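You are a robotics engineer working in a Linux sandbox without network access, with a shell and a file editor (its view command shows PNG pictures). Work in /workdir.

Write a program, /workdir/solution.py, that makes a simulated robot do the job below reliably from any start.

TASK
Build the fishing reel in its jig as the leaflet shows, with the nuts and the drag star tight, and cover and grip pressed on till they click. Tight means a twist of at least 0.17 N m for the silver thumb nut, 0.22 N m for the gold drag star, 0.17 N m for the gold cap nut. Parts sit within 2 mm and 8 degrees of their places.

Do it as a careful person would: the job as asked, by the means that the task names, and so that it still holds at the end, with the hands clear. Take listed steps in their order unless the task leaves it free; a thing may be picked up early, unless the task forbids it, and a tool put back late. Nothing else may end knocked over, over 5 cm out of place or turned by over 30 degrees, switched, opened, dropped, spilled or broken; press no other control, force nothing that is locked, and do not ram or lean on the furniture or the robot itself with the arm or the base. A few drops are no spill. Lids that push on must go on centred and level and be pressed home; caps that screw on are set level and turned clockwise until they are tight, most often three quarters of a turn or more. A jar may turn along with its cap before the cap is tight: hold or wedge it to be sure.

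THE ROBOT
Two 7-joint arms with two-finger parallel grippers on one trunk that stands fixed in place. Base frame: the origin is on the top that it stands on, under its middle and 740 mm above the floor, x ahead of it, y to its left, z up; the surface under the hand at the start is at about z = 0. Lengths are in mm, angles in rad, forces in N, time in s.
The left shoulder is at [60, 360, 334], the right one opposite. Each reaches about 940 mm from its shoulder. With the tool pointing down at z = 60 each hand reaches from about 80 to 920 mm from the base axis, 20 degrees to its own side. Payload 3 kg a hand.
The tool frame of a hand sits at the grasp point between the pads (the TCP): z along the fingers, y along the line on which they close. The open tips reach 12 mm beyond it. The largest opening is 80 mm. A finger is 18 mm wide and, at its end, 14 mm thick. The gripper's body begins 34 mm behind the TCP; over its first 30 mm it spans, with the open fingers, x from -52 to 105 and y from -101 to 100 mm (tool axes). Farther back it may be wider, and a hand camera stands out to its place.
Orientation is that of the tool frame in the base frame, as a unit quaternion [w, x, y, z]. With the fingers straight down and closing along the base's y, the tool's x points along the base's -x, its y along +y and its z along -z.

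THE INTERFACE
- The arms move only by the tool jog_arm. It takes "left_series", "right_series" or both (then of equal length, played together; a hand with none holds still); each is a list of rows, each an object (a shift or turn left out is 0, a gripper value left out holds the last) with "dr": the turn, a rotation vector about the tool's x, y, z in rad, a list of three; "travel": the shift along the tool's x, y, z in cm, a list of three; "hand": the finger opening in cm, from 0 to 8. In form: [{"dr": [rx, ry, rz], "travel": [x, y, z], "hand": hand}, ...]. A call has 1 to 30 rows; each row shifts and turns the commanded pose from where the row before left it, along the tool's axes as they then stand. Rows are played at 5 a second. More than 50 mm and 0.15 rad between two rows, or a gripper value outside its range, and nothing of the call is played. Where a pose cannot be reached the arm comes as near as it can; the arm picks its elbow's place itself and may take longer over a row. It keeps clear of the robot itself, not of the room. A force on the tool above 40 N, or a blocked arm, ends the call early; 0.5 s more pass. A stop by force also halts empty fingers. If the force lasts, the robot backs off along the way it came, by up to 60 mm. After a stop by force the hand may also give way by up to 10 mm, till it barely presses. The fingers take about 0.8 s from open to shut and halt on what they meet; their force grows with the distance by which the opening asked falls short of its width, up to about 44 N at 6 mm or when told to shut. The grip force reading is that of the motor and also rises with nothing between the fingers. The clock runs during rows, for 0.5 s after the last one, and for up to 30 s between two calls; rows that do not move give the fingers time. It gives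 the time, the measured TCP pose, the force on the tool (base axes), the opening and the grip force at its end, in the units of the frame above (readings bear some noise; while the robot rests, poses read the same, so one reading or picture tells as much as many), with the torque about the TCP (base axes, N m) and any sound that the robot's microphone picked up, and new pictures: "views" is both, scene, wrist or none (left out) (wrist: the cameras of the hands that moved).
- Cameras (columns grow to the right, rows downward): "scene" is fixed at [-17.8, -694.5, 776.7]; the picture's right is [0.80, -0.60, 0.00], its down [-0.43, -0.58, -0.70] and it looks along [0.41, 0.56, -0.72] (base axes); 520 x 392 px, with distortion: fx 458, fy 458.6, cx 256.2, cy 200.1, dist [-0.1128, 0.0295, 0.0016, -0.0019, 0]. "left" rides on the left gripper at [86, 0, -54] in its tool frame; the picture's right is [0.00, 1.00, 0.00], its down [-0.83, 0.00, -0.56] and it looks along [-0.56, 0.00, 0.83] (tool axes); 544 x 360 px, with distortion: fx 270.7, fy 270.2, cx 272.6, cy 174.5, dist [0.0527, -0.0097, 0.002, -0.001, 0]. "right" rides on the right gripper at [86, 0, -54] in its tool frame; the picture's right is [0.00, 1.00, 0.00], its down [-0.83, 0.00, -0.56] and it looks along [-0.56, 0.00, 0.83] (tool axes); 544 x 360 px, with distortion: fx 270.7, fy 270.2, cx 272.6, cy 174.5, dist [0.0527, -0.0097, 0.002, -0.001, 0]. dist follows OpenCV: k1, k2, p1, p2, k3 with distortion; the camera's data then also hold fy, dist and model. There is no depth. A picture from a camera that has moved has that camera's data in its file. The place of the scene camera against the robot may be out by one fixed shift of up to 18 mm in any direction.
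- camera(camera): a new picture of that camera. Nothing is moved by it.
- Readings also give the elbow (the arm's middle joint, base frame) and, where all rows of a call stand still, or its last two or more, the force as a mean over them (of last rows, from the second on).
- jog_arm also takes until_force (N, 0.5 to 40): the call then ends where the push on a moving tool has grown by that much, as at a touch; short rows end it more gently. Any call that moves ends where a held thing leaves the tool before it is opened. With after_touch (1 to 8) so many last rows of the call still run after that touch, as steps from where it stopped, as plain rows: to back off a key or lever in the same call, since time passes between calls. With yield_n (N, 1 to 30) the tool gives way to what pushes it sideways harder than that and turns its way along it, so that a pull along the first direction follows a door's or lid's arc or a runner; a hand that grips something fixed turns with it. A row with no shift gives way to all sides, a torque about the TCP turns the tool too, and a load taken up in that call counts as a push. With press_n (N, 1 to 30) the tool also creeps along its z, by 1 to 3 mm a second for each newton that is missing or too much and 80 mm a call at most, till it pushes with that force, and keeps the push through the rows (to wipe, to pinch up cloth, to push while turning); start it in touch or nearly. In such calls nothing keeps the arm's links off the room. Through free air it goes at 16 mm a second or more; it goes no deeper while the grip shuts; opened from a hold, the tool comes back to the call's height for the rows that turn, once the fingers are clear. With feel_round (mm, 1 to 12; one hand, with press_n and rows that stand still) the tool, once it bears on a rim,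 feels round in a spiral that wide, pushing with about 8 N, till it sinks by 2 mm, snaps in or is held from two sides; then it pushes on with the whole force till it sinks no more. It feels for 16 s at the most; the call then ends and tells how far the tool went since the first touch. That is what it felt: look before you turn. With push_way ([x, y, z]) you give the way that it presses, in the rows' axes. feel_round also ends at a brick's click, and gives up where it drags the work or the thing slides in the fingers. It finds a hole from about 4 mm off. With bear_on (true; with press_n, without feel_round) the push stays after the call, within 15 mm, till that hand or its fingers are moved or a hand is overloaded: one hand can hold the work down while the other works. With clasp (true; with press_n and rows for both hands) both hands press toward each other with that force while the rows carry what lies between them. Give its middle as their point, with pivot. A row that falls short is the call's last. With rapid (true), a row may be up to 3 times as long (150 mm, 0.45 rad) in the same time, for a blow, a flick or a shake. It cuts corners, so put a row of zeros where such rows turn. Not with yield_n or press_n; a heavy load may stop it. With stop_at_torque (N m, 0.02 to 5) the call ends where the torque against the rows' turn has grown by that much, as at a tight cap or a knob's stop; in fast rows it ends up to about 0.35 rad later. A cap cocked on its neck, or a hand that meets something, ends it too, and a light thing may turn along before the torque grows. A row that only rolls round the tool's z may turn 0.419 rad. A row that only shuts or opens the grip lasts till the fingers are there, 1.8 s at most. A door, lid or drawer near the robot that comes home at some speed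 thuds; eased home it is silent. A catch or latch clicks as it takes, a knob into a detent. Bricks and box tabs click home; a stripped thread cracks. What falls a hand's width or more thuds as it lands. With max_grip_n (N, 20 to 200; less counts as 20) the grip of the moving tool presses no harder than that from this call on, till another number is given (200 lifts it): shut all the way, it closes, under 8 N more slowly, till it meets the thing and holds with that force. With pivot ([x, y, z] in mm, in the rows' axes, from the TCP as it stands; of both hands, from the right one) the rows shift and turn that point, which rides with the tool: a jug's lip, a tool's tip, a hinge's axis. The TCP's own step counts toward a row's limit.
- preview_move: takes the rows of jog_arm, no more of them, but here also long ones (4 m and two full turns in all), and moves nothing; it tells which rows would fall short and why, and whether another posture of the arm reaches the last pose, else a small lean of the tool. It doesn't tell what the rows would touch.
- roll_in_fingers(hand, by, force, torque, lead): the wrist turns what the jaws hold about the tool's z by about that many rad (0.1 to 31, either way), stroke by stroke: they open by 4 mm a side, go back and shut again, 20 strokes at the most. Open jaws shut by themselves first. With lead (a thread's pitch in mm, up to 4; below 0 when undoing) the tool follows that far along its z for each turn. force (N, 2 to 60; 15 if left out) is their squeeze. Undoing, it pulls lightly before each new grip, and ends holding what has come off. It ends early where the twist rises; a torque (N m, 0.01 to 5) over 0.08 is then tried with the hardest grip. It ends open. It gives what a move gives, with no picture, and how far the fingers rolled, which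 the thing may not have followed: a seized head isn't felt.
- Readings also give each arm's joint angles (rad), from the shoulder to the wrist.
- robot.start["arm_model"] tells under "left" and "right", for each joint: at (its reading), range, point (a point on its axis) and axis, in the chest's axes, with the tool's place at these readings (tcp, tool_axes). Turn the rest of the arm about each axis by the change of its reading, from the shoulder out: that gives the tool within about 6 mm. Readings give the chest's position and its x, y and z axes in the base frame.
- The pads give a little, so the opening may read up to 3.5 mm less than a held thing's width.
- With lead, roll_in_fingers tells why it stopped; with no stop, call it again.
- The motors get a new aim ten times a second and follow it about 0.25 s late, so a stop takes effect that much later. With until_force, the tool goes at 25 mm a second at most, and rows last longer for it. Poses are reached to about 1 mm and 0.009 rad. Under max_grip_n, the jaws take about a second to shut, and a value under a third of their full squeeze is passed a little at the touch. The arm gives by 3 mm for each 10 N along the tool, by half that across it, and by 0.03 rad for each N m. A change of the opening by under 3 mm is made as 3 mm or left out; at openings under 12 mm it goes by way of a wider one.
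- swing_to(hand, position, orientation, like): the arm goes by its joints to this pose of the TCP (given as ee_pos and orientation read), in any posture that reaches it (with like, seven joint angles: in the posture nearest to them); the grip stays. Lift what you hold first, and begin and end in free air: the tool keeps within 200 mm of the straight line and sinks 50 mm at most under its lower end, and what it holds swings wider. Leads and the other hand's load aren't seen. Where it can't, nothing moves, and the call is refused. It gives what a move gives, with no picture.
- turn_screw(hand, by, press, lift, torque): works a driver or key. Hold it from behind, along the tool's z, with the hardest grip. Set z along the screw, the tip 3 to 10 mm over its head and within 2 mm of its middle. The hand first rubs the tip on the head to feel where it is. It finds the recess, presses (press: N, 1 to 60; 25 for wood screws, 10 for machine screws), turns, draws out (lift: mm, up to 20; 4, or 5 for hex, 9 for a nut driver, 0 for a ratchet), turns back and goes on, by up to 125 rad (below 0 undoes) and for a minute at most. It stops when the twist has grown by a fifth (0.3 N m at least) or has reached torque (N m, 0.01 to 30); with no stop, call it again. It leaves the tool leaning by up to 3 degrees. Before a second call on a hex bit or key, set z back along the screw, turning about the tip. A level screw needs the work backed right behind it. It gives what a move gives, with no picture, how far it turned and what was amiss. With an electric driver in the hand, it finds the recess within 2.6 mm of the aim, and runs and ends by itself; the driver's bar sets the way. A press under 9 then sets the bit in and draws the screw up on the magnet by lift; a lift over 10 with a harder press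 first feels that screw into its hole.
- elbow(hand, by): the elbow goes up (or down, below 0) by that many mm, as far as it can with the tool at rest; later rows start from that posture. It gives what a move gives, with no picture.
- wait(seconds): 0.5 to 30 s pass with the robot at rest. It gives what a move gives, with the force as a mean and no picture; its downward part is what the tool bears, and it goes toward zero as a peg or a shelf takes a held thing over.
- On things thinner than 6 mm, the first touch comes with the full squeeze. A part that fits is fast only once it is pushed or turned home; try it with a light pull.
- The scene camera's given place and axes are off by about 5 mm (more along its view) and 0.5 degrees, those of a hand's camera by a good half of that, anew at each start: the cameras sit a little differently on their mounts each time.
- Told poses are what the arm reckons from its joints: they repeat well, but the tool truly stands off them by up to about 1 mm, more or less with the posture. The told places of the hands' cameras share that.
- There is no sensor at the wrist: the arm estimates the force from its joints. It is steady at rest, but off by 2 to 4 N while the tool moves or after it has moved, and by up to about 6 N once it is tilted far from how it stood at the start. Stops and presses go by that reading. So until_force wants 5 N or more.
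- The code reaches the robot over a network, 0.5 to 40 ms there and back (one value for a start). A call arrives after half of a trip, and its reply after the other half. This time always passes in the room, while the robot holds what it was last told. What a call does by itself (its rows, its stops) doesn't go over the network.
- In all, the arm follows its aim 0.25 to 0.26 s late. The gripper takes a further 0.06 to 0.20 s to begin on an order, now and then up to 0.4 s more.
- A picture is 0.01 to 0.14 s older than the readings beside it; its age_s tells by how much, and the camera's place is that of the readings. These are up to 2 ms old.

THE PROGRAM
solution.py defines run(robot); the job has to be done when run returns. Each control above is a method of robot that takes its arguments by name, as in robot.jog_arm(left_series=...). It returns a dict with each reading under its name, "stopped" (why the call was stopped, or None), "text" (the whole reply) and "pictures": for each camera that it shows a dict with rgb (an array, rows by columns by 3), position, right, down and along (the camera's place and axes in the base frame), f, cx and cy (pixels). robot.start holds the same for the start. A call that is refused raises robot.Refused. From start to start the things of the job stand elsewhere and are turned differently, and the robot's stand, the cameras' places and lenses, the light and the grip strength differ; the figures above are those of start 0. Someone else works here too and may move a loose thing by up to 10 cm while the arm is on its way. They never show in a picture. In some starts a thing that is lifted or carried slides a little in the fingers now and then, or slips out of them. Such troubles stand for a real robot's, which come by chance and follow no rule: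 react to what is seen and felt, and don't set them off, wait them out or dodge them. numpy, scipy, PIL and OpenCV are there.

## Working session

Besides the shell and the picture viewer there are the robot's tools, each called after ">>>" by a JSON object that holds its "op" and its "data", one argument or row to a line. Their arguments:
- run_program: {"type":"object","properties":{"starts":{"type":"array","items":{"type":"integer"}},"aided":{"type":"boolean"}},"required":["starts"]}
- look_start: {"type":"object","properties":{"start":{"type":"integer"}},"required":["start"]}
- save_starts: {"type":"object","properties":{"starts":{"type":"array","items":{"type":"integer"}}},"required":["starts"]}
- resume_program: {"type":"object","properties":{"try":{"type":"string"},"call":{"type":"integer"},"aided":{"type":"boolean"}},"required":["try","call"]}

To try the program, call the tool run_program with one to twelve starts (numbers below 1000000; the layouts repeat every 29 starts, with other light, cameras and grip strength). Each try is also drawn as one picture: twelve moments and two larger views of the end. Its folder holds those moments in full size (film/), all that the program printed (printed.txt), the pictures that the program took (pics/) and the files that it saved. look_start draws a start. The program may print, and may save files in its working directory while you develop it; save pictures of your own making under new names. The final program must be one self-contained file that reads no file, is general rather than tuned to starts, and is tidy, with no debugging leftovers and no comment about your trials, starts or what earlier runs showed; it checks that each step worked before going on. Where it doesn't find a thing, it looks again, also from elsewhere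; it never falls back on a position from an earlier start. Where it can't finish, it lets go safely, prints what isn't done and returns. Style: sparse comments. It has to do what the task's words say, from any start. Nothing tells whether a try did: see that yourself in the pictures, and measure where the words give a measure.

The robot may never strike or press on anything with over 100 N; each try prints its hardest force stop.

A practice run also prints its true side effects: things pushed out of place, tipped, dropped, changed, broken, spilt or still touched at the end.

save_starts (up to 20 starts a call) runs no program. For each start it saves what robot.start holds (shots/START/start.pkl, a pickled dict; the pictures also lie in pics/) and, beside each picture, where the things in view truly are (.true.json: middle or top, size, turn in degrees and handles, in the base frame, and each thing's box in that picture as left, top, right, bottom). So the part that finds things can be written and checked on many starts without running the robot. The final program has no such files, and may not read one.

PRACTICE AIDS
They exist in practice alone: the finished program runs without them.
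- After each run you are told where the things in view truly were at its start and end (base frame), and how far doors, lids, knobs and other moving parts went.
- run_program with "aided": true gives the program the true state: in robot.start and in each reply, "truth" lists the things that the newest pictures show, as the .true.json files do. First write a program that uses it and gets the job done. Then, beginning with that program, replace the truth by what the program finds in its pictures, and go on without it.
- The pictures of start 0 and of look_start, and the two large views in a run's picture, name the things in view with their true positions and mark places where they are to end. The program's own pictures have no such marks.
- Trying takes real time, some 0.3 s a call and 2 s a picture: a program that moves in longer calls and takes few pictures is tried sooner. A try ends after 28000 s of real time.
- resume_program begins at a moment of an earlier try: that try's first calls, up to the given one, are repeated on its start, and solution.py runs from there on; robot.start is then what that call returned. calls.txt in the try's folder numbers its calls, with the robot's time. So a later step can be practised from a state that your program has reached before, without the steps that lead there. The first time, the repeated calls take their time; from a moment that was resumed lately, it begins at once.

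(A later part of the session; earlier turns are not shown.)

```bash
cd /workdir/dev; cat arm.py match.py find.py
```

```text
CLUTTER, GENTLE, FIRM = 110.0, 20, 200


class Trouble(Exception):
    """A step did not go as planned."""


class Arm:
    def __init__(self, robot, readings, hand, room):
        self.robot, self.readings, self.hand, self.room = robot, readings, hand, room
        self.side = 1 if hand == "left" else -1
        self.chain = Chain(readings["arm_model"][hand], np.array(readings["chest position"]), readings["chest axes"])
        self.aim = self.tool
        self.mount, self.white = np.eye(4), white_of(readings["pictures"][hand])
        room.trunk.append(Thing("arm base", pose(self.chain.point[0] * [1, 1, 0])))
        self.other = self.load = self.load_pose = self.load_seen = self.load_gap = None
        rests = [pose([x, y * self.side, z], DOWN) for x, y, z in ((320, 360, 660), (390, 330, 380), (330, 40, 380))]
        self.rests = self.chain.solve(np.array(rests), swivel=0.0)[0]
        self.home = self.rests[0]

    def read(self, name):
        return np.array(self.readings[f"{self.hand}_{name}"])

    @property
    def tool(self):
        return pose(self.read("ee_pos"), Rotation.from_quat(self.read("orientation"), scalar_first=True).as_matrix())

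    @property
    def joints(self):
        return self.read("joint angles")

    @property
    def gap(self):
        return float(self.read("finger_gap"))

    @property
    def parked(self):
        return np.abs(self.joints - self.home).max() < 0.15

    def call(self, name, **arguments):
        try:
            reply = getattr(self.robot, name)(**arguments)
        except self.robot.Refused as refusal:
            raise Trouble(f"{name} was refused: {refusal}") from None
        self.readings.update(reply)
        return reply

    def look(self):
        picture = self.call("camera", camera=self.hand)["pictures"][self.hand]
        view = View(picture, self.hand, self.tool, self.gap, self.mount, self.white)
        clouds = [apply(self.tool, cloud) for cloud in finger_clouds(self.gap)] + [apply(self.other.tool, BODY_CORNERS)]
        for arm, count in ((self, 13), (self.other, 19)):
            _, balls, radii = link_balls(arm.chain, arm.joints)
            clouds += [ball + radius * OUTLOOKS[::5] for ball, radius in zip(balls[0, 1:count], radii[1:])]
        for cloud in clouds:
            view.cover(view.bare, cloud, 3)
        return view

    def path(self, goals, step, twist):
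        poses = [self.aim]
        for goal in goals:
            at = poses[-1]
            shift, rot = goal[:3, 3] - at[:3, 3], rotvec(at[:3, :3].T @ goal[:3, :3])
            n = int(max(1, np.ceil(np.linalg.norm(shift) / step - 0.01), np.ceil(np.linalg.norm(rot) / twist)))
            share = np.arange(1, n + 1)[:, None] / n
            poses += list(pose(at[:3, 3] + share * shift, at[:3, :3] @ turn(share * rot)))
        return np.array(poses)

    def jog(self, *goals, step=30.0, twist=0.14, rest=0, **options):
        """Straight moves through the goals; the reply tells whether they were stopped."""
        poses = self.path(goals, step, twist)
        rows = [{"dr": rotvec(move[:3, :3]).tolist(), "travel": (move[:3, 3] / 10).tolist()} for move in inv(poses[:-1]) @ poses[1:]]
        rows += [{"travel": [0, 0, 0]}] * rest
        for i in range(0, len(rows), 30):
            reply = self.call("jog_arm", **{f"{self.hand}_series": rows[i:i + 30]}, **options)
            if reply["stopped"]:
                poses = self.path(goals, 0.2, 0.003)
                poses = poses[[np.linalg.norm((poses - self.tool)[:, :3] * [60, 60, 60, 1], axis=(1, 2)).argmin()]]
                break
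        self.aim = poses[-1]
        if "measured" in (reply["stopped"] or "") or "press_n" in options or np.linalg.norm((self.aim - self.tool)[:3, 3]) > 15:
            self.aim = self.tool
        self.mind_load()
        return reply

    def move(self, *goals, **options):
        reply = self.jog(*goals, **options)
        if reply["stopped"] or np.linalg.norm(self.tool[:3, 3] - goals[-1][:3, 3]) > 4:
            raise Trouble(f"the {self.hand} arm did not get through: {reply['stopped'] or 'out of reach'}")

    def grip(self, gap, force=GENTLE):
        self.call("jog_arm", **{f"{self.hand}_series": [{"hand": float(np.clip(gap, 0, 80)) / 10}]}, max_grip_n=force)

    def mind_load(self):
        if self.load and self.gap < self.load_gap - 2:
            raise Trouble(f"the {self.load.kind} slipped out")

    def link_room(self, q, beside):
        """Distance of the arm from the walls, the tall things, itself and the other arm."""
        tools, balls, radii = link_balls(self.chain, q)
        moving, size = balls[:, 6:], radii[6:]
        room = [(np.minimum(self.room.wall_distance(moving), moving[..., 2] - 10) - size).min(1) - 5]
        tall = self.room.points([self.load])
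        tall = tall[tall[:, 2] > 40]
        room.append((cKDTree(tall).query(moving, distance_upper_bound=150)[0] - size).min(1))
        own = np.linalg.norm(balls[:, 13:, None] - balls[:, None, :7], axis=3) - radii[13:, None] - radii[:7]
        room.append(own.min((1, 2)))
        reach = hand_distance(into_tools(tools, balls[:, :15]), self.gap) - radii[:15]
        room.append(np.minimum(reach[:, :11].min(1), reach[:, 11:].min(1) + 12))
        far_tool, far, far_radii = link_balls(self.other.chain, beside)
        far = np.vstack([far[0], apply(far_tool[0], np.array([[0, -65, -70], [0, 65, -70], [85, 0, -65], [0, 0, -20]]))])
        far_radii = np.r_[far_radii, 58, 58, 32, 55]
        room.append((np.linalg.norm(moving[:, :, None] - far, axis=3) - size[:, None] - far_radii).min((1, 2)) - 10)
        room.append((hand_distance(into_tools(tools, far), self.gap) - far_radii).min(1) - 10)
        return np.min(room, 0)

    def postures(self, goals, swivels=(0.0, 0.6, -0.6, 1.2, -1.2)):
        """A posture for each tool pose, and its cost (infinite where there is none)."""
        best, cost = np.zeros((len(goals), 7)), np.full(len(goals), np.inf)
        for swivel in swivels:
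            todo = np.flatnonzero(cost > 0.3 + abs(swivel) / 2)
            if not len(todo):
                break
            q, slack = self.chain.solve(goals[todo], swivel=swivel)
            room = self.link_room(q, self.other.home)
            new = abs(swivel) / 2 + 6 * np.maximum(0, 0.25 - slack) + np.maximum(0, 25 - room) / 12
            new += np.maximum(0, 300 - np.linalg.norm((goals[todo, :3, 3] - self.chain.point[0])[:, :2], axis=1)) / 50
            new[(slack < 0.04) | (room < 2)] = np.inf
            better = new < cost[todo]
            best[todo[better]], cost[todo[better]] = q[better], new[better]
        return best, cost

    def free_room(self, q, beside):
        tools = self.chain.forward(q)[0]
        points = self.room.points([self.load])
        room = np.minimum(np.minimum(*self.room.hand_room(tools, self.gap, points)), self.link_room(q, beside) + 8)
        if self.load:
            held = from_tools(tools @ self.load_pose, self.load.shape.shell[::3])
            room = np.minimum(room, cKDTree(points).query(held, distance_upper_bound=30)[0].min(1) - 2)
            room = np.minimum(room, np.minimum(held[..., 2] - self.room.floor(held, 3), self.room.wall_distance(held)).min(1))
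        return room

    def route(self, goal):
        """Postures between which the arm can swing clear of everything, ending with the goal."""
        nodes = [self.joints, goal, *self.rests]
        for q in nodes[:2]:
            tool = self.chain.forward(q)[0][0]
            out = unit((tool[:3, 3] - self.chain.point[0]) * [1, 1, 0])
            lifted = [shifted(tool, up * Z + far * out) for up, far in product((50, 130, 230), (-50, 0, 60, 140))]
            lifted += [shifted(tool, -back * tool[:3, 2]) for back in (50, 130)]
            found, slack = self.chain.solve(np.array(lifted), q, rounds=25)
            nodes += list(found[slack > 0.03])
        nodes = np.array(nodes)
        room = self.free_room(nodes, self.other.joints)
        keep = (room > 12) | (np.arange(len(nodes)) < 2)
        nodes, need = nodes[keep], np.minimum(room[keep] - 1.5, 15)
        tools = self.chain.forward(nodes)[0]
        lowest = from_tools(tools @ self.load_pose, self.load.shape.corners)[..., 2].min(1) if self.load else np.inf
        depth = np.clip(CLUTTER - np.minimum(tools[:, 2, 3] - 15, lowest), 0, 30)
        across = np.linalg.norm(tools[:, None, :2, 3] - tools[:, :2, 3], axis=2)
        length, checked = np.linalg.norm(nodes[:, None] - nodes, axis=2) + 0.6 + across * (depth[:, None] + depth) / 2500, set()
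        while True:
            total, before = dijkstra(length, indices=0, return_predecessors=True)
            if np.isinf(total[1]):
                raise Trouble(f"the {self.hand} arm has no free way")
            path = [1]
            while path[0]:
                path.insert(0, before[path[0]])
            for a, b in set(zip(path, path[1:])) - checked:
                tools = self.chain.forward(nodes[[a, b]])[0]
                n = int(4 + np.linalg.norm(tools[0, :3, 3] - tools[1, :3, 3]) / 12 + np.abs(nodes[a] - nodes[b]).max() * 10)
                ends = np.minimum(np.arange(n)[:, None] * [1, -1] + [0, n - 1], 8) * 1.5 + need[[a, b]]
                between = self.free_room(np.linspace(nodes[a], nodes[b], n), self.other.joints)
                if (between < np.minimum(ends.min(1) - 1.5, 15)).any():
                    length[a, b] = length[b, a] = 0
                    break
                checked.add((a, b))
            else:
                return nodes[path[1:]]

    def travel(self, q, tool=None):
        stops = []
        for node in self.route(q):
            last = stops[-1] if stops else self.joints
            n = int(np.ceil(np.abs(node - last)[:6].max() / 0.9 + 1e-6))
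            stops += list(np.linspace(last, node, n + 1)[1:])
        for stop in stops:
            goal = self.chain.forward(stop)[0][0] if tool is None or stop is not stops[-1] else tool
            reply = self.call("swing_to", hand=self.hand, position=goal[:3, 3].tolist(), like=stop.tolist(),
                              orientation=Rotation.from_matrix(goal[:3, :3]).as_quat(scalar_first=True).tolist())
            self.aim = self.tool if reply["stopped"] else goal
            if reply["stopped"]:
                raise Trouble(f"the {self.hand} arm was stopped: {reply['stopped']}")
            self.mind_load()

    def park(self):
        if not self.parked:
            self.travel(self.home)
RANDOM = np.random.default_rng(1)


def match(shape, places, view):
    """For each place: the evidence that the picture gives, the most it could give, and how much is in free view."""
    local, n = (inv(view.frame) @ places).astype(np.float32), shape.detail
    rot, shift = local[:, :3, :3], local[:, None, :3, 3]
    eyes = -(shift @ rot)[:, 0] - shape.middle
    outlooks, which = np.unique((eyes @ OUTLOOKS.T).argmax(1), return_inverse=True)
    rows = np.array([shape.sketch(o) for o in outlooks])[which]
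    points = rows[..., :3] @ rot.mT + shift
    tip, way = points[:, n:], rows[:, n:, 3:6] @ rot.mT
    way = way[..., :2] * tip[..., 2:] - tip[..., :2] * way[..., 2:]
    slant = np.round(np.arctan2(way[..., 0], -way[..., 1]) * (8 / np.pi)).astype(int) % 8
    aside = (rows[:, :n, 3:6] @ places[:, 2, :3, None].astype(np.float32))[..., 0] < 0.55
    layer = np.hstack([2 * rows[:, :n, 6].astype(int) + aside, 12 + slant])
    row, column = view.cells(view.pixels(points))
    weight = rows[..., 7] * view.free[row, column]
    best = np.where(layer == 2 * SILVER + 1, 0.3, 1)
    return (weight * view.evidence[row, column, layer]).sum(1) / 100, (weight * best).sum(1), weight.sum(1) / rows[..., 7].sum(1)


def tally(shape, places, views):
    total, middles = np.zeros((3, len(places))), from_tools(places, shape.middle[None])[:, 0]
    for view in views:
        near = view.frames(middles, shape.radius)
        if near.any():
            total[:, near] += match(shape, places[near], view)
    return total


def gain(shape, places, views):
    evidence, _, shown = tally(shape, places, views)
    return evidence / (shown + 0.7)


def jolted(places, centre, spread, count):
    """Random neighbours of each place, turned about its own centre."""
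    places = np.repeat(places, count, 0)
    noise = RANDOM.normal(size=(len(places), 6)) * spread * RANDOM.uniform(0.2, 1.3, (len(places), 1))
    centres = places[:, :3, :3] @ centre + places[:, :3, 3]
    places[:, :3, :3] = turn(noise[:, 3:]) @ places[:, :3, :3]
    places[:, :3, 3] = centres + noise[:, :3] - places[:, :3, :3] @ centre
    return places


def climb(score, places, centre, spread, rounds=9, keep=8):
    """The best place that a narrowing random search finds near the given ones, and its score."""
    scores = score(places)
    for scale in np.geomspace(1, 0.12, rounds):
        best = np.argsort(-scores)[:keep]
        fresh = jolted(places[best], centre, scale * np.array(spread), 100 // len(best))
        places, scores = np.vstack([places[best], fresh]), np.r_[scores[best], score(fresh)]
    return places[scores.argmax()], scores.max()


def edge_terms(shape, place, view, reach):
    """The model's edge points in view, their offsets to the picture's edges, weights, and pixels per mm of shift."""
    index = shape.seen_edges(apply(inv(place), view.eye))[0]
    index = index[view.shows(apply(place, shape.point[index]))]
    points = apply(place, shape.point[index])
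    if not len(index):
        return points, np.zeros(0), np.zeros(0), points, np.zeros(0)
    pixels = view.project(points)
    slopes = np.stack([view.project(points + 0.01 * axis) - pixels for axis in (X, Y, Z)], 1) / 0.01
    along = (shape.tangent[index] @ place[:3, :3].T)[:, None] @ slopes
    normals = unit(along[:, 0])[:, ::-1] * [1, -1]
    offsets, strength = view.edge_offsets(pixels, normals, reach)
    span = np.minimum(shape.length[index] * np.linalg.norm(along[:, 0], axis=1) / 2, 1)
    weights = span * strength / (strength + 0.12) / (1 + (offsets / (0.25 * reach + 0.1)) ** 2)
    return points, offsets, weights, (slopes @ normals[..., None])[..., 0], span


def refine(shape, place, views, spread, reaches=(4, 3, 2, 1.5, 1.5), slack=0.3, mount_spread=None, axes=None):
    """Fit the model's edges to the pictures; each picture may be off by the slack, and the camera's mount may move."""
    slack, spread = np.broadcast_to(slack, len(views)), np.array(spread, float)
    free = np.r_[spread, np.zeros(6) if mount_spread is None else mount_spread, np.repeat(slack, 3)]
    stiffness, moved = 1 / np.maximum(free, 1e-6) ** 2, np.zeros(len(free))
    for reach in reaches:
        normal, pull = np.diag(stiffness), -stiffness * moved
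        frame = pose(apply(place, shape.middle)) if axes is None else axes
        for k, view in enumerate(views):
            own = slice(12 + 3 * k, 15 + 3 * k)
            points, offsets, weights, slope, _ = edge_terms(shape, shifted(place, moved[own]), view, reach)
            jac = np.zeros((len(points), len(free)))
            jac[:, own] = slope
            jac[:, :3], jac[:, 3:6] = (v @ frame[:3, :3] for v in (slope, np.cross(points - frame[:3, 3], slope)))
            jac[:, 6:9], jac[:, 9:12] = (-v @ view.frame[:3, :3] for v in (slope, np.cross(points - view.eye, slope)))
            normal += jac.T @ (jac * weights[:, None])
            pull += jac.T @ (weights * offsets)
        step = np.linalg.solve(normal, pull)
        moved += step
        place = frame @ pose(step[:3], turn(step[3:6])) @ inv(frame) @ place
        if mount_spread is not None:
            views[0].mount[:] = views[0].mount @ pose(step[6:9], turn(step[9:12]))
    return place
FLAT = np.array([1, 1, 0, 0, 0, 0.01])


def total(shape, places, views):
    return tally(shape, places, views)[0]


def find_fixture(kind, xs, ys, yaws, views, stance=np.eye(4)):
    shape, grid = shape_of(kind), lattice(xs, ys, deg(yaws)).reshape(-1, 3)
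    places = pose(grid * [1, 1, 0]) @ spin(grid[:, 2]) @ stance
    place, _ = climb(lambda p: total(shape, p, views), places, np.zeros(3), 10 * FLAT, 14)
    return Thing(kind, refine(shape, place, views, 8 * FLAT, (8, 8, 6, 6, 4, 3, 2, 1.5), 0.7))


def find_mat(views, centre):
    """The corners of the mat: walls stand at its far and left sides."""
    reach, corners = np.arange(0, 900, 3), np.zeros((2, 2))
    for corner, axis, sign, across in ((1, 0, 1, 450), (1, 1, 1, 150), (0, 1, -1, 150)):
        cells = lattice(sign * reach, np.arange(-across, across, 10), [0])[:, :, 0][..., [axis, 1 - axis, 2]] + centre
        other = sum(view.evidence[view.cells(view.project(cells))][..., 2 * OTHER + 1] * 1.0 * view.shows(cells) for view in views)
        corners[corner, axis] = centre[axis] + sign * reach[np.cumsum(other.sum(1)).argmin()]
    return corners


def quality(thing, views):
    """How well the pictures bear the thing out, and in how many of them it shows."""
    evidence, most, shown = tally(thing.shape, thing.pose[None], views)[:, 0]
    return evidence / max(most, 1), shown


def convincing(part, views):
    faint = part.kind == "black washer" or part.kind == "pillar" and abs(part.pose[2, 2]) > 0.8
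    fit, shown = quality(part, views)
    return fit > (0.15 if faint else 0.4) and shown > 0.4


def sharpness(shape, place, views):
    """How closely the model's edges lie on those of the pictures."""
    terms = [edge_terms(shape, place, view, 1.5) for view in views]
    return sum(t[2].sum() for t in terms) / max(sum(t[4].sum() for t in terms), 1)


def calibrate(jig, views):
    """Fit the jig and the place of one hand's camera to each other."""
    mount, fits = views[0].mount, []

    def for_mounts(mounts):
        return sum(match(jig.shape, view.frame @ inv(view.told @ mounts) @ place, view)[0] for view in views)

    for quarter in range(4):
        place, mount[:] = jig.pose @ spin(quarter * np.pi / 2), np.eye(4)
        for size in (1, 0.5):
            place = climb(lambda p: total(jig.shape, p, views), place[None], np.zeros(3), 3 * size * FLAT, 6)[0]
            mount[:] = climb(for_mounts, mount[None].copy(), np.zeros(3), size * np.array([2, 2, 3, 0.004, 0.004, 0.004]), 6)[0]
        place = refine(jig.shape, place, views, 3 * FLAT, (4, 3, 3, 2, 2, 1.5, 1.5, 1.5), 0.3, (3, 3, 5, 0.01, 0.01, 0.01))
        fits.append((sharpness(jig.shape, place, views), place, mount.copy()))
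    fit, jig.pose, mount[:] = max(fits, key=lambda f: f[0])
    return fit


def guesses(shape, usual, views, room, count):
    """Random resting places that put a point of the body on a pixel of its material."""
    downs = shape.rests[RANDOM.integers(len(shape.rests), size=count)]
    downs[:count // 2] = usual
    stood = unit(np.cross(downs, -Z) + 1e-6 * X) * np.arccos(-downs[:, 2:])
    leans = RANDOM.normal(size=(count, 3)) * [0.25, 0.25, 0] * RANDOM.integers(2, size=(count, 1))
    rots = turn(leans) @ turn(RANDOM.uniform(0, 7, (count, 1)) * Z) @ turn(stood)
    picks = RANDOM.integers(len(shape.skin), size=(count, 24))
    picks = picks[np.arange(count), np.minimum(shape.skin_normal[picks] @ rots[:, 2, :, None], 0.6).argmax(1)[:, 0]]
    spots, lowest = (rots @ shape.skin[picks, :, None])[..., 0], (rots[:, 2] @ shape.corners.T).min(1)
    places = []
    for material in np.unique(shape.skin_material):
        found = [np.argwhere((view.evidence[..., 2 * material] > 20) & (view.free > 0)) for view in views]
        owner, pixels = np.repeat(np.arange(len(views)), [len(f) for f in found]), np.vstack(found)[:, ::-1]
        ours = np.flatnonzero(shape.skin_material[picks] == material)
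        drawn = RANDOM.integers(max(len(pixels), 1), size=len(ours))
        for k in np.unique(owner[drawn] if len(pixels) else []):
            which, eye, rays = ours[owner[drawn] == k], views[k].eye, views[k].rays(pixels[drawn[owner[drawn] == k]])
            height = points = spots[which, 2] - lowest[which]
            for _ in range(2):
                points = eye + rays * ((height - eye[2]) / np.minimum(rays[:, 2], -0.1))[:, None]
                height = spots[which, 2] - lowest[which] + room.floor(points) + RANDOM.exponential(2, len(which))
            places.append(pose(points - spots[which], rots[which])[room.on_bench(points)])
    return np.vstack(places + [np.zeros((0, 4, 4))])


def merit(kind, places, views, room):
    """The pictures' evidence for each place, less a share where the body would float, sink or lean."""
    shape = shape_of(kind)
    corners = from_tools(places, shape.corners[::max(1, len(shape.corners) // 30)])
    gap = (corners[..., 2] - room.floor(corners, -3)).min(1)
    lean = np.arccos(np.clip((-places[:, 2, :3] @ np.vstack([shape.rests, -Z]).T).max(1), -1, 1))
    doubt = 0.03 * np.maximum(-gap - 1, 0) + 0.01 * np.maximum(gap - 1, 0) + lean * shape.high[2] / 250
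    doubt += 0.02 * np.minimum(tilt_of(places), 1.5) + ~room.on_bench(corners).all(1)
    evidence, most, shown = tally(shape, places, views)
    return (evidence - doubt * most) / (shown + 0.7)


def settle(part, views, room, slack=0.4):
    """Fit a loose part's edges; one that has nothing to lean on, or all but rests on a face, is set square."""
    shape = part.shape
    part.pose = refine(shape, part.pose, views, (2, 2, 2, 0.15, 0.15, 0.15), slack=slack)
    down = max(np.vstack([shape.rests, -Z]), key=lambda d: -part.pose[2, :3] @ d)
    square = Thing(part.kind, pose(part.middle, align(part.pose[:3, :3] @ down, -Z)) @ pose(-part.middle) @ part.pose)
    floor = room.plain_floor(square, part)
    lean = np.arccos(np.clip(-part.pose[2, :3] @ down, -1, 1))
    if np.abs(down).max() > 0.999 and lean < (0.05 if floor is None else 0.3):
        if floor is not None:
            square.pose[2, 3] += floor - apply(square.pose, shape.corners)[:, 2].min()
        part.pose = refine(shape, square.pose, views, (1, 1, 1 if floor is None else 0.2, 0, 0, 0.1), (3, 2, 1.5, 1.5), slack)
    part.score = merit(part.kind, part.pose[None], views, room)[0] * (0.3 + sharpness(shape, part.pose, views))
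    return part


def seated(kind, views, room, near):
    """Parts that stand on their pegs on the boards: there is no doubt what they are."""
    found = []
    for seat in room.seats(kind):
        part = Thing(kind, pose(seat))
        if near is None or np.linalg.norm(part.middle - near) < 30:
            part.pose = climb(lambda p: total(part.shape, p, views), part.pose[None], np.zeros(3), 1.5 * FLAT, 5)[0]
            if quality(part, views)[0] > 0.1:
                found.append(settle(part, views, room))
                part.score += 1000
    return found


def candidates(kind, views, room, number, near):
    shape, found = shape_of(kind), seated(kind, views, room, near)
    places = guesses(shape, usual_down(kind), views, room, 4000)
    middles = from_tools(places, shape.middle[None])[:, 0]
    scores = merit(kind, places, views, room)
    if near is not None:
        scores[np.linalg.norm(middles - near, axis=1) > 15 + shape.radius / 2] = -np.inf
    for _ in range(number):
        if not (scores > 0).any():
            break
        close = np.linalg.norm(middles - middles[scores.argmax()], axis=1) < max(16, 0.7 * shape.radius)
        own = [view for view in views if view.frames(middles[scores.argmax()], shape.radius)]
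        spread, fits = np.repeat([2 + shape.radius / 12, 0.25], 3), []
        for group in (close & (tilt_of(places) < 0.8), close & (tilt_of(places) >= 0.8)):
            if group.any():
                fits.append(climb(lambda p: merit(kind, p, own, room), places[group], shape.middle, spread, 12))
        found += [settle(Thing(kind, place), own, room) for place, score in fits if score > 0.7 * max(f[1] for f in fits)]
        scores[close] = -np.inf
    return [part for part in found if not any(part.meets(t) for t in (room.leaflet, *room.trunk, *room.parts))
            and convincing(part, views)]


def find_parts(kinds, views, room, near=None):
    """The likeliest place for each of these parts, among what the pictures show and nothing known explains."""
    for view in views:
        view.screen(room.things())
        outside = np.ones_like(view.free)
        view.cover(outside, lattice(*(room.mat + [[0, 15], [0, 0]]).T, [0, 25]).reshape(-1, 3), 0)
        view.free[outside > 0] = 0
    found = [thing for kind in set(kinds) for thing in candidates(kind, views, room, 2 if kind in LARGE else 6, near)]
    found, sites = sorted(found, key=lambda t: -t.score), []
    table = np.zeros((len(kinds), len(found) + len(kinds)))
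    picks = {}
    for thing in found:
        site = next((i for i, other in enumerate(sites) if thing.meets(other)), len(sites))
        sites += [thing] * (site == len(sites))
        for row in np.flatnonzero(np.array(kinds) == thing.kind):
            if thing.score > table[row, site]:
                table[row, site], picks[row, site] = thing.score, thing
    return [picks[pair] for pair in zip(*linear_sum_assignment(-table)) if pair in picks]
```

```bash
cd /workdir/dev; cat scout.py plan.py bench.py
```

```text
class Scout:
    """Chooses where the hand cameras look from."""

    def __init__(self, arms, room):
        self.arms, self.room = arms, room

    def sees(self, arm, q, tools, points, screens):
        """For each tool pose, which points its camera has in free view."""
        eyes = from_tools(tools, CAMERA[None])
        p = into_tools(tools, points) - CAMERA
        depth = p @ CAMERA_AXIS
        down = p @ np.cross(CAMERA_AXIS, Y)
        seen = (np.abs(p[..., 1]) < 0.9 * depth) & (down > -0.58 * depth) & (down < 0.24 * depth)
        _, own, radii = link_balls(arm.chain, q)
        far = link_balls(arm.other.chain, arm.other.home)[1][0]
        ways = unit(points - eyes)
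        for ball, radius in [*zip(own[:, :11].swapaxes(0, 1), radii), *zip(far[:6], radii)]:
            to_ball = ball.reshape(-1, 1, 3) - eyes
            along = np.clip((to_ball * ways).sum(2), 0, np.linalg.norm(points - eyes, axis=2))
            seen &= np.linalg.norm(to_ball - along[..., None] * ways, axis=2) > radius
        for thing in screens:
            back = inv(thing.pose)
            for row, eye in zip(seen, eyes):
                row[row] = ~thing.shape.hides(apply(back, points[row]), apply(back, eye[0]))
        return seen

    def stances(self, arm, tools, swivels):
        """Those of the tool poses that the arm can take, with postures and costs."""
        q, cost = arm.postures(tools, swivels)
        ok = np.isfinite(cost)
        if ok.any():
            ok[ok] = arm.free_room(q[ok], arm.other.home) > 12
        return tools[ok], q[ok], cost[ok], ok

    def bench_cells(self):
        cells = np.array(list(product(range(35, 630, 30), range(-570, 700, 30), [10.0])))
        keep = (self.room.wall_distance(cells) > 10) & (np.linalg.norm(cells[:, :2], axis=1) > 65)
        for arm in self.arms:
            keep &= np.linalg.norm((cells - arm.chain.point[0])[:, :2], axis=1) > 105
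        beside = apply(inv(self.room.leaflet.pose), cells)
        return cells[keep & self.room.on_bench(cells) & ((beside[:, 0] < -5) | (np.abs(beside[:, 2]) > 215))]

    def survey(self, times=2, offset=0.0):
        """Pictures that show each spot of the bench so many times."""
        cells, options, seen = self.bench_cells(), [], []
        for arm in self.arms:
            targets = product(np.arange(120, 560, 85) + offset, arm.side * (np.arange(-40, 560, 85) + offset), [0])
            tools = np.vstack([view_poses(t, [310], [3, 22], range(0, 360, 45)) for t in np.array(list(targets))])
            tools, q, cost, _ = self.stances(arm, tools, (0.0,))
            ways = from_tools(tools, CAMERA[None]) - cells
            clear = self.sees(arm, q, tools, cells, [self.room.leaflet, *self.room.trunk])
            seen.append(clear & (np.linalg.norm(ways, axis=2) < 430))
            options += zip([arm] * len(q), tools, q, cost)
        seen, costs = np.vstack(seen), np.array([o[3] for o in options])
        eyes = np.array([apply(o[1], CAMERA) for o in options])
        wanted, chosen = np.full(len(cells), times), []
        while True:
            gain = seen @ np.maximum(wanted, 0) ** 0.5 / (1 + costs / 3)
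            best = gain.argmax()
            if gain[best] < 1.5:
                break
            chosen.append(options[best])
            wanted -= seen[best]
            seen[np.linalg.norm(eyes - eyes[best], axis=1) < 70] &= ~seen[best]
        views = []
        while chosen:
            arm, tool, q, _ = chosen.pop(int(np.argmin([np.linalg.norm(o[2] - o[0].joints) + 9 * o[0].side for o in chosen])))
            views += self.look_from(arm, tool, q)
        return views

    def look_from(self, arm, tool, q):
        try:
            arm.other.park()
            arm.travel(q, tool)
        except Trouble:
            return []
        return [arm.look()]

    def look_at(self, target, distance=150, earlier=(), slope=15, arms=None, without=()):
        """A close picture of the target, from another side than the earlier ones."""
        target, options = np.array(target, float), []
        distances, slopes = distance + np.array([0, 40, 90, 170]), np.clip(slope + np.array([0, -14, 14]), 0, 55)
        tools = view_poses(target, distances, slopes, range(0, 360, 30))
        price = np.array([0.7 * i + 0.3 * (j > 0) for i, j, _ in product(range(4), range(3), range(12))])
        ways = unit(from_tools(tools, CAMERA[None])[:, 0] - target)
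        for view in earlier:
            price += 6 * np.maximum(0, deg(45) - np.arccos(np.clip(ways @ unit(view.eye - target), -1, 1)))
        rim = target + np.vstack([12 * np.eye(3), -12 * np.eye(3)[:2]])
        screens = [t for t in self.room.things(without) if np.linalg.norm(t.middle - target) < 120 + t.shape.radius]
        for arm in arms or self.arms:
            free, q, cost, ok = self.stances(arm, tools, (0.0, 0.7, -0.7))
            if len(q):
                hidden = 1 - self.sees(arm, q, free, rim, screens).mean(1)
                cost += price[ok] + 6 * hidden + 0.15 * np.linalg.norm(q - arm.joints, axis=1)
                options += [(c + 0.4 * (not arm.other.parked), arm, t, p) for c, t, p in zip(cost, free, q)]
        for _, arm, tool, q in sorted(options, key=lambda o: o[0])[:4]:
            for view in self.look_from(arm, tool, q):
                return [view]
        return []
Plan = namedtuple("Plan", "cost arm width gap pick pick_joints goal place_joints drop hold")
RISES = np.array([0, 3, 6, 10, 14, 18, 23, 28, 34, 41, 50, 62, 76, 92, 110.0])
HOVER, STROKE = 45.0, deg(90)


@cache
def holds_of(kind, site, lean):
    """The site's frames, and the ways to set the leaning pads on it: cost, tool pose, and the frames that allow it."""
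    frames = pose([*site.at, 0]) @ spin(deg(site.azimuths))
    offsets = lattice(np.arange(-9, 10, 3), [0], np.arange(site.low - 10, site.high + 13, 1.5)).reshape(-1, 3)
    tools = pose(offsets, turn(Y * deg(lean)) @ DOWN)
    line = into_tools(tools, np.arange(site.low + 0.25, site.high, 0.5)[:, None] * Z)
    touch = (np.abs(line[..., 0]) < 7.5) & (np.abs(line[..., 2] - 2) < 9.6)
    share = np.minimum(touch.sum(1) / 2 / min(site.high - site.low, 15), 1)
    middle = (line * touch[..., None]).sum(1) / np.maximum(touch.sum(1), 1)[:, None]
    costs = site.cost + 3 * (1 - share) + 0.08 * np.abs(middle[:, 0]) + 0.04 * np.abs(middle[:, 2] - 2)
    holds = []
    for i in sorted(np.flatnonzero(share > 0.4), key=lambda i: costs[i]):
        fits = hand_distance(into_tools(frames @ tools[i], shape_of(kind).shell), site.width + 4).min(1) > 1.4
        holds += [(costs[i], tools[i], fits)] * bool(fits.any())
    return frames, holds


def downs_of(part):
    """Ways for a part to rest: as usual, else on its side."""
    return usual_down(part.kind), *[d for d in part.shape.rests if abs(d @ usual_down(part.kind)) < 0.5][:1]


def squeeze_cost(room, over):
    return np.where((room > 0.8) & (over > 0.3), 0.5 * np.maximum(0, 4 - room) ** 1.5 + np.maximum(0, 2 - over), np.inf)


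class Planner:
    """Finds an arm and a hold with which a part can be both picked up and set down."""

    def __init__(self, arms, room):
        self.arms, self.room = arms, room

    def reach(self, arm, tools, rise, roll=0.0):
        """Postures for the tool poses from which the arm can rise and roll on, and their costs."""
        flat = tools.reshape(-1, 4, 4)
        q, cost = np.zeros((len(flat), 7)), np.full(len(flat), np.inf)
        stretch = np.linalg.norm(flat[:, :3, 3] - arm.chain.point[0], axis=1)
        ok = (flat[:, 2, 2] < -0.4) & (stretch < 900)
        if ok.any():
            q[ok], cost[ok] = arm.postures(flat[ok])
        cost += np.maximum(0, stretch - 600) / 200
        for goals in (shifted(flat, Z * rise), flat @ spin(roll))[:1 + bool(roll)]:
            ok = np.isfinite(cost)
            if ok.any():
                there, slack = arm.chain.solve(goals[ok], q[ok], rounds=16)
                fine = (slack > 0.05) & (arm.link_room(there, arm.other.home) > 2)
                cost[ok] += np.where(fine, 4 * np.maximum(0, 0.25 - slack), np.inf)
        return q.reshape(*tools.shape[:-2], 7), cost.reshape(tools.shape[:-2])

    def swept(self, tools, gap, points, rises):
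        """The cost of each tool pose at each rise, for a hand that comes straight down to it."""
        room, over = self.room.hand_room(shifted(tools[:, None], rises[:, None] * Z).reshape(-1, 4, 4), gap, points, 6.0)
        room = np.minimum.accumulate(room.reshape(len(tools), -1)[:, ::-1], 1)[:, ::-1]
        return squeeze_cost(room, over.reshape(room.shape))

    def pick_costs(self, tools, width, part, others):
        gaps = np.minimum(width + np.array([14, 7]), 80)
        costs = [self.swept(tools, gap, np.vstack([others, part.points]), np.array([0, 12, 27, HOVER]))[:, 0] for gap in gaps]
        shut = self.swept(tools, width, others, np.zeros(1))[:, 0]
        return np.min(costs, 0) + shut / 2, gaps[np.argmin(costs, 0)]

    def place_costs(self, tools, width, others, drop, roll):
        costs = self.swept(tools, min(width + 6, 80), others, RISES) + np.where(RISES <= drop, 0.06 * RISES, np.inf)
        for angle in np.linspace(0, roll, 4)[1:] if roll else ():
            costs[:, 0] = np.maximum(costs[:, 0], self.swept(tools @ spin(angle), width + 6, others, RISES[:1])[:, 0])
        return costs.min(1), RISES[costs.argmin(1)]

    def plan(self, part, goals, lean=0, drop=0, rise=HOVER, roll=0.0, limit=np.inf):
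        """The best way to bring the part to one of the goals, or None."""
        starts, best = part.pose @ twins(part.kind), None
        others = self.room.points([part])
        ends = [others[cKDTree(places[:, :3, 3]).query(others)[0] < 260] for places in (starts, goals)]
        leans = [0] if roll else (-8, *range(-180, 180, 15))
        for price, site, slant in sorted((site.cost + abs(slant - lean) / 20, site, slant) for site in SITES[part.kind] for slant in leans):
            frames = pose([*site.at, 0]) @ spin(deg(site.azimuths))
            sides = [places[:, None] @ frames for places in (starts, goals)]
            rough = [side @ pose(Z * site.high, turn(Y * deg(slant)) @ DOWN) for side in sides]
            if price >= limit or not ((rough[0][..., 2, 2] < -0.4).any(0) & (rough[1][..., 2, 2] < -0.4).any(0)).any():
                continue
            joints, picks = map(np.array, zip(*(self.reach(arm, rough[0], HOVER) for arm in self.arms)))
            if np.isinf(picks).all():
                continue
            later, places = map(np.array, zip(*(self.reach(arm, rough[1], rise, roll) for arm in self.arms)))
            for cost, hold, fits in holds_of(part.kind, site, slant)[1]:
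                cost += price - site.cost
                if roll and hold[0, 3]:
                    continue
                up, down = picks + np.where(fits, 0, np.inf), places.copy()
                gap, fall = np.zeros(up.shape[1:]), np.zeros(down.shape[1:])
                use = (cost + down + up.min(1, keepdims=True) < limit).any(0)
                down[:, ~use] = np.inf
                if use.any():
                    extra, fall[use] = self.place_costs(sides[1][use] @ hold, site.width, ends[1], drop, roll)
                    down[:, use] += extra
                use = (cost + up + down.min(1, keepdims=True) < limit).any(0)
                if not use.any():
                    continue
                extra, gap[use] = self.pick_costs(sides[0][use] @ hold, site.width, part, ends[0])
                up[:, use] += extra
                up[:, ~use] = np.inf
                totals = cost + up.min(1) + down.min(1)
                a, f = np.unravel_index(totals.argmin(), totals.shape)
                if totals[a, f] < limit:
                    s, g = up[a, :, f].argmin(), down[a, :, f].argmin()
                    best = Plan(totals[a, f], self.arms[a], site.width, gap[s, f], sides[0][s, f] @ hold, joints[a][s, f],
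                                goals[g], later[a][g, f], fall[g, f], frames[f] @ hold)
                    limit = best.cost - 0.15
        return best

    def spots(self, part, count=3):
        """Level free places in good reach of both arms."""
        cells = lattice(np.arange(150, 520, 15), self.room.jig.pose[1, 3] + np.arange(-360, 361, 15), [0]).reshape(-1, 3)
        size = np.linalg.norm(part.shape.high[:2] - part.shape.middle[:2]) + 6
        cells[:, 2] = self.room.floor(cells, size)
        points = self.room.points([part])
        free = cKDTree(points[points[:, 2] < 110, :2]).query(cells[:, :2])[0] - size
        reach = np.array([np.linalg.norm((cells - arm.chain.point[0])[:, :2], axis=1) for arm in self.arms])
        worth = np.minimum(free, 60) - 0.3 * np.maximum(0, 350 - reach.min(0)) - 0.05 * np.maximum(0, reach.max(0) - 550)
        worth[(cells[:, 2] != self.room.floor(cells, -size)) | (cells[:, 2] > 10) | (free < 10)] = -np.inf
        spots = []
        while len(spots) < count and np.isfinite(worth).any():
            spots.append(cells[worth.argmax()])
            worth[np.linalg.norm(cells - spots[-1], axis=1) < 90] = -np.inf
        return np.array(spots)

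    def rest_goals(self, part, down):
        rots = spin(deg(np.arange(0, 360, 30))) @ pose(rot=align(down, -Z))
        lift = Z * (part.shape.corners @ down).max() - rots[:, :3, :3] @ part.shape.middle * [1, 1, 0]
        goals = shifted(rots, self.spots(part)[:, None] + lift).reshape(-1, 4, 4)
        return goals if abs(down[2]) > 0.9 or part.kind in SPINS else (goals[:, None] @ twins(part.kind, 2)).reshape(-1, 4, 4)

    def put_down(self, arm):
        """A free place for what the arm holds, and the posture for it."""
        part, others = arm.load, self.room.points()
        for down in (*downs_of(part), max(part.shape.rests, key=lambda d: -(arm.tool @ arm.load_pose)[2, :3] @ d)):
            goals = self.rest_goals(part, down)
            tools = goals @ inv(arm.load_pose)
            q, cost = self.reach(arm, tools, HOVER)
            ok = np.isfinite(cost)
            if ok.any():
                cost[ok] += self.place_costs(tools[ok], arm.gap, others, 3, 0)[0] + 0.1 * np.linalg.norm(q[ok] - arm.joints, axis=1)
            if np.isfinite(cost).any():
                return goals[cost.argmin()], q[cost.argmin()]
        raise Trouble(f"there is no place to put the {part.kind} down")
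class Bench:
    """Keeps track of where things are."""

    def __init__(self, arms, room):
        self.arms, self.room, self.scout = arms, room, Scout(arms, room)
        self.missing = LARGE + SMALL

    def overview(self, shift):
        views = []
        for arm in self.arms:
            for x, y, headings in ((310, 230, [0, 20, -20]), (430, 300, [90, -90, 180])):
                tools = view_poses(np.array([x + shift, arm.side * (y + shift), 0.0]), [480, 430], [10, 0], headings)
                for tool, q in list(zip(*self.scout.stances(arm, tools, (0.0,))[:2]))[:1]:
                    views += self.scout.look_from(arm, tool, q)
        return views

    def find_fixtures(self, views):
        room, (x, y) = self.room, self.room.jig.pose[:2, 3]
        for view in views:
            view.screen([room.jig, *room.trunk])
        room.boards = [find_fixture(kind, x + np.arange(-90, 220, 15), y + side * np.arange(180, 400, 15), (-10, 0, 10), views)
                       for kind, side in (("left board", 1), ("right board", -1))]
        room.leaflet = find_fixture("leaflet", x + np.arange(100, 330, 15), y + np.arange(-200, 200, 15), (-8, 0, 8), views,
                                    pose(rot=turn(X * np.pi / 2)))
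        for view in views:
            view.screen([room.jig, room.leaflet, *room.trunk])
        room.mat = find_mat(views, room.jig.pose[:3, 3])

    def learn(self):
        room, views = self.room, []
        for arm in self.arms:
            arm.jog(shifted(arm.tool, Z * max(0, 400 - arm.tool[2, 3])))
        for arm in sorted(self.arms, key=lambda a: a.side * a.tool[1, 3]):
            arm.park()
        for shift in (0, -50, 50):
            views += self.overview(shift)
            room.jig = find_fixture("jig", range(150, 480, 12), range(-250, 350, 12), (0, 30, 60), views)
            if quality(room.jig, views)[0] > 0.45:
                break
        else:
            raise Trouble("the jig is not to be seen")
        self.find_fixtures(views)
        for arm in self.arms:
            close = []
            for distance, slope in [(190, 35), (190, 35), (180, 10), (260, 45), (190, 35), (230, 25), (200, 45), (200, 20)]:
                close += self.scout.look_at(room.jig.pose[:3, 3] + 60 * Z, distance, close, slope, [arm], [room.jig])
                if len(close) >= 5 and calibrate(room.jig, close) > 0.3:
                    break
            else:
                raise Trouble("the jig does not look as it should")
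        self.find_fixtures(views)
        self.search()

    def claim(self, views):
        """Look for the missing parts in these pictures."""
        for _ in range(3 if views else 0):
            for kinds in [[kind] for kind in LARGE if kind in self.missing] + [[kind for kind in self.missing if kind in SMALL]]:
                for part in find_parts(kinds, views, self.room) if kinds else ():
                    self.room.parts.append(part)
                    self.missing.remove(part.kind)

    def search(self, near=None):
        if near is not None:
            views = []
            for _ in range(3):
                views += self.scout.look_at([*near[:2], 10], 300, views, 20)
            self.claim(views)
        for offset in (0, 40, 20):
            if self.missing:
                self.claim(self.scout.survey(offset=offset))

    def lose(self, part):
        self.room.parts.remove(part)
        self.missing.append(part.kind)

    def shown(self, thing, views):
        for view in views:
            view.screen(self.room.things([thing]), thing)
        return quality(thing, views)

    def review(self, views, target=None):
        """Search anew for any part that these pictures show to be gone."""
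        for part in list(self.room.parts):
            fit, shown = self.shown(part, views)
            if part is not target and shown > 0.7 and fit < 0.05:
                self.lose(part)
                self.search(part.middle)
                raise Trouble(f"the {part.kind} was moved")

    def inspect(self, part):
        """Find the part afresh in close pictures, and return them."""
        views = []
        for slope in (40, 15, 40)[:2 + (self.room.plain_floor(part, part) is None or tilt_of(part.pose) > 0.1)]:
            views += self.scout.look_at(part.middle, 150 + part.shape.radius, views, slope, without=[part])
        self.lose(part)
        for found in find_parts([part.kind], views, self.room, part.middle) if views else ():
            self.shown(found, views)
            part.pose = settle(found, views, self.room).pose
            self.missing.remove(part.kind)
            self.room.parts.append(part)
            self.review(views, part)
            return views
        self.search(part.middle)
        raise Trouble(f"the {part.kind} was not where it had been seen")

    def stereo(self, arm, tool, q, target, without=()):
        """Two pictures of the target with the hand turned alike: one from aside, then one from the tool pose."""
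        shifts = lattice(range(-75, 76, 25), range(-75, 76, 25), [10, 40, 80, 120]).reshape(-1, 3)
        tools = shifted(tool, np.vstack([np.zeros(3), shifts]))
        joints, slack = arm.chain.solve(tools, q, rounds=20)
        ways = unit(from_tools(tools, CAMERA[None])[:, 0] - target)
        rim = target + np.vstack([14 * np.eye(3), -14 * np.eye(3)[:2]])
        screens = [t for t in self.room.things(without) if np.linalg.norm(t.middle - target) < 120 + t.shape.radius]
        worth = np.minimum(np.arccos(np.clip(ways @ ways[0], -1, 1)), 0.55) + 0.3 * ways[:, 2]
        worth += self.scout.sees(arm, joints, tools, rim, screens).mean(1) - np.linalg.norm(tools[:, :3, 3] - target, axis=1) / 600
        worth[(slack < 0.05) | (arm.free_room(joints, arm.other.home) < 18)] = -np.inf
        views = self.scout.look_from(arm, tools[worth.argmax()], joints[worth.argmax()]) if worth.max() > -np.inf else []
        arm.other.park()
        arm.travel(joints[0], tool)
        return views + [arm.look()]
```

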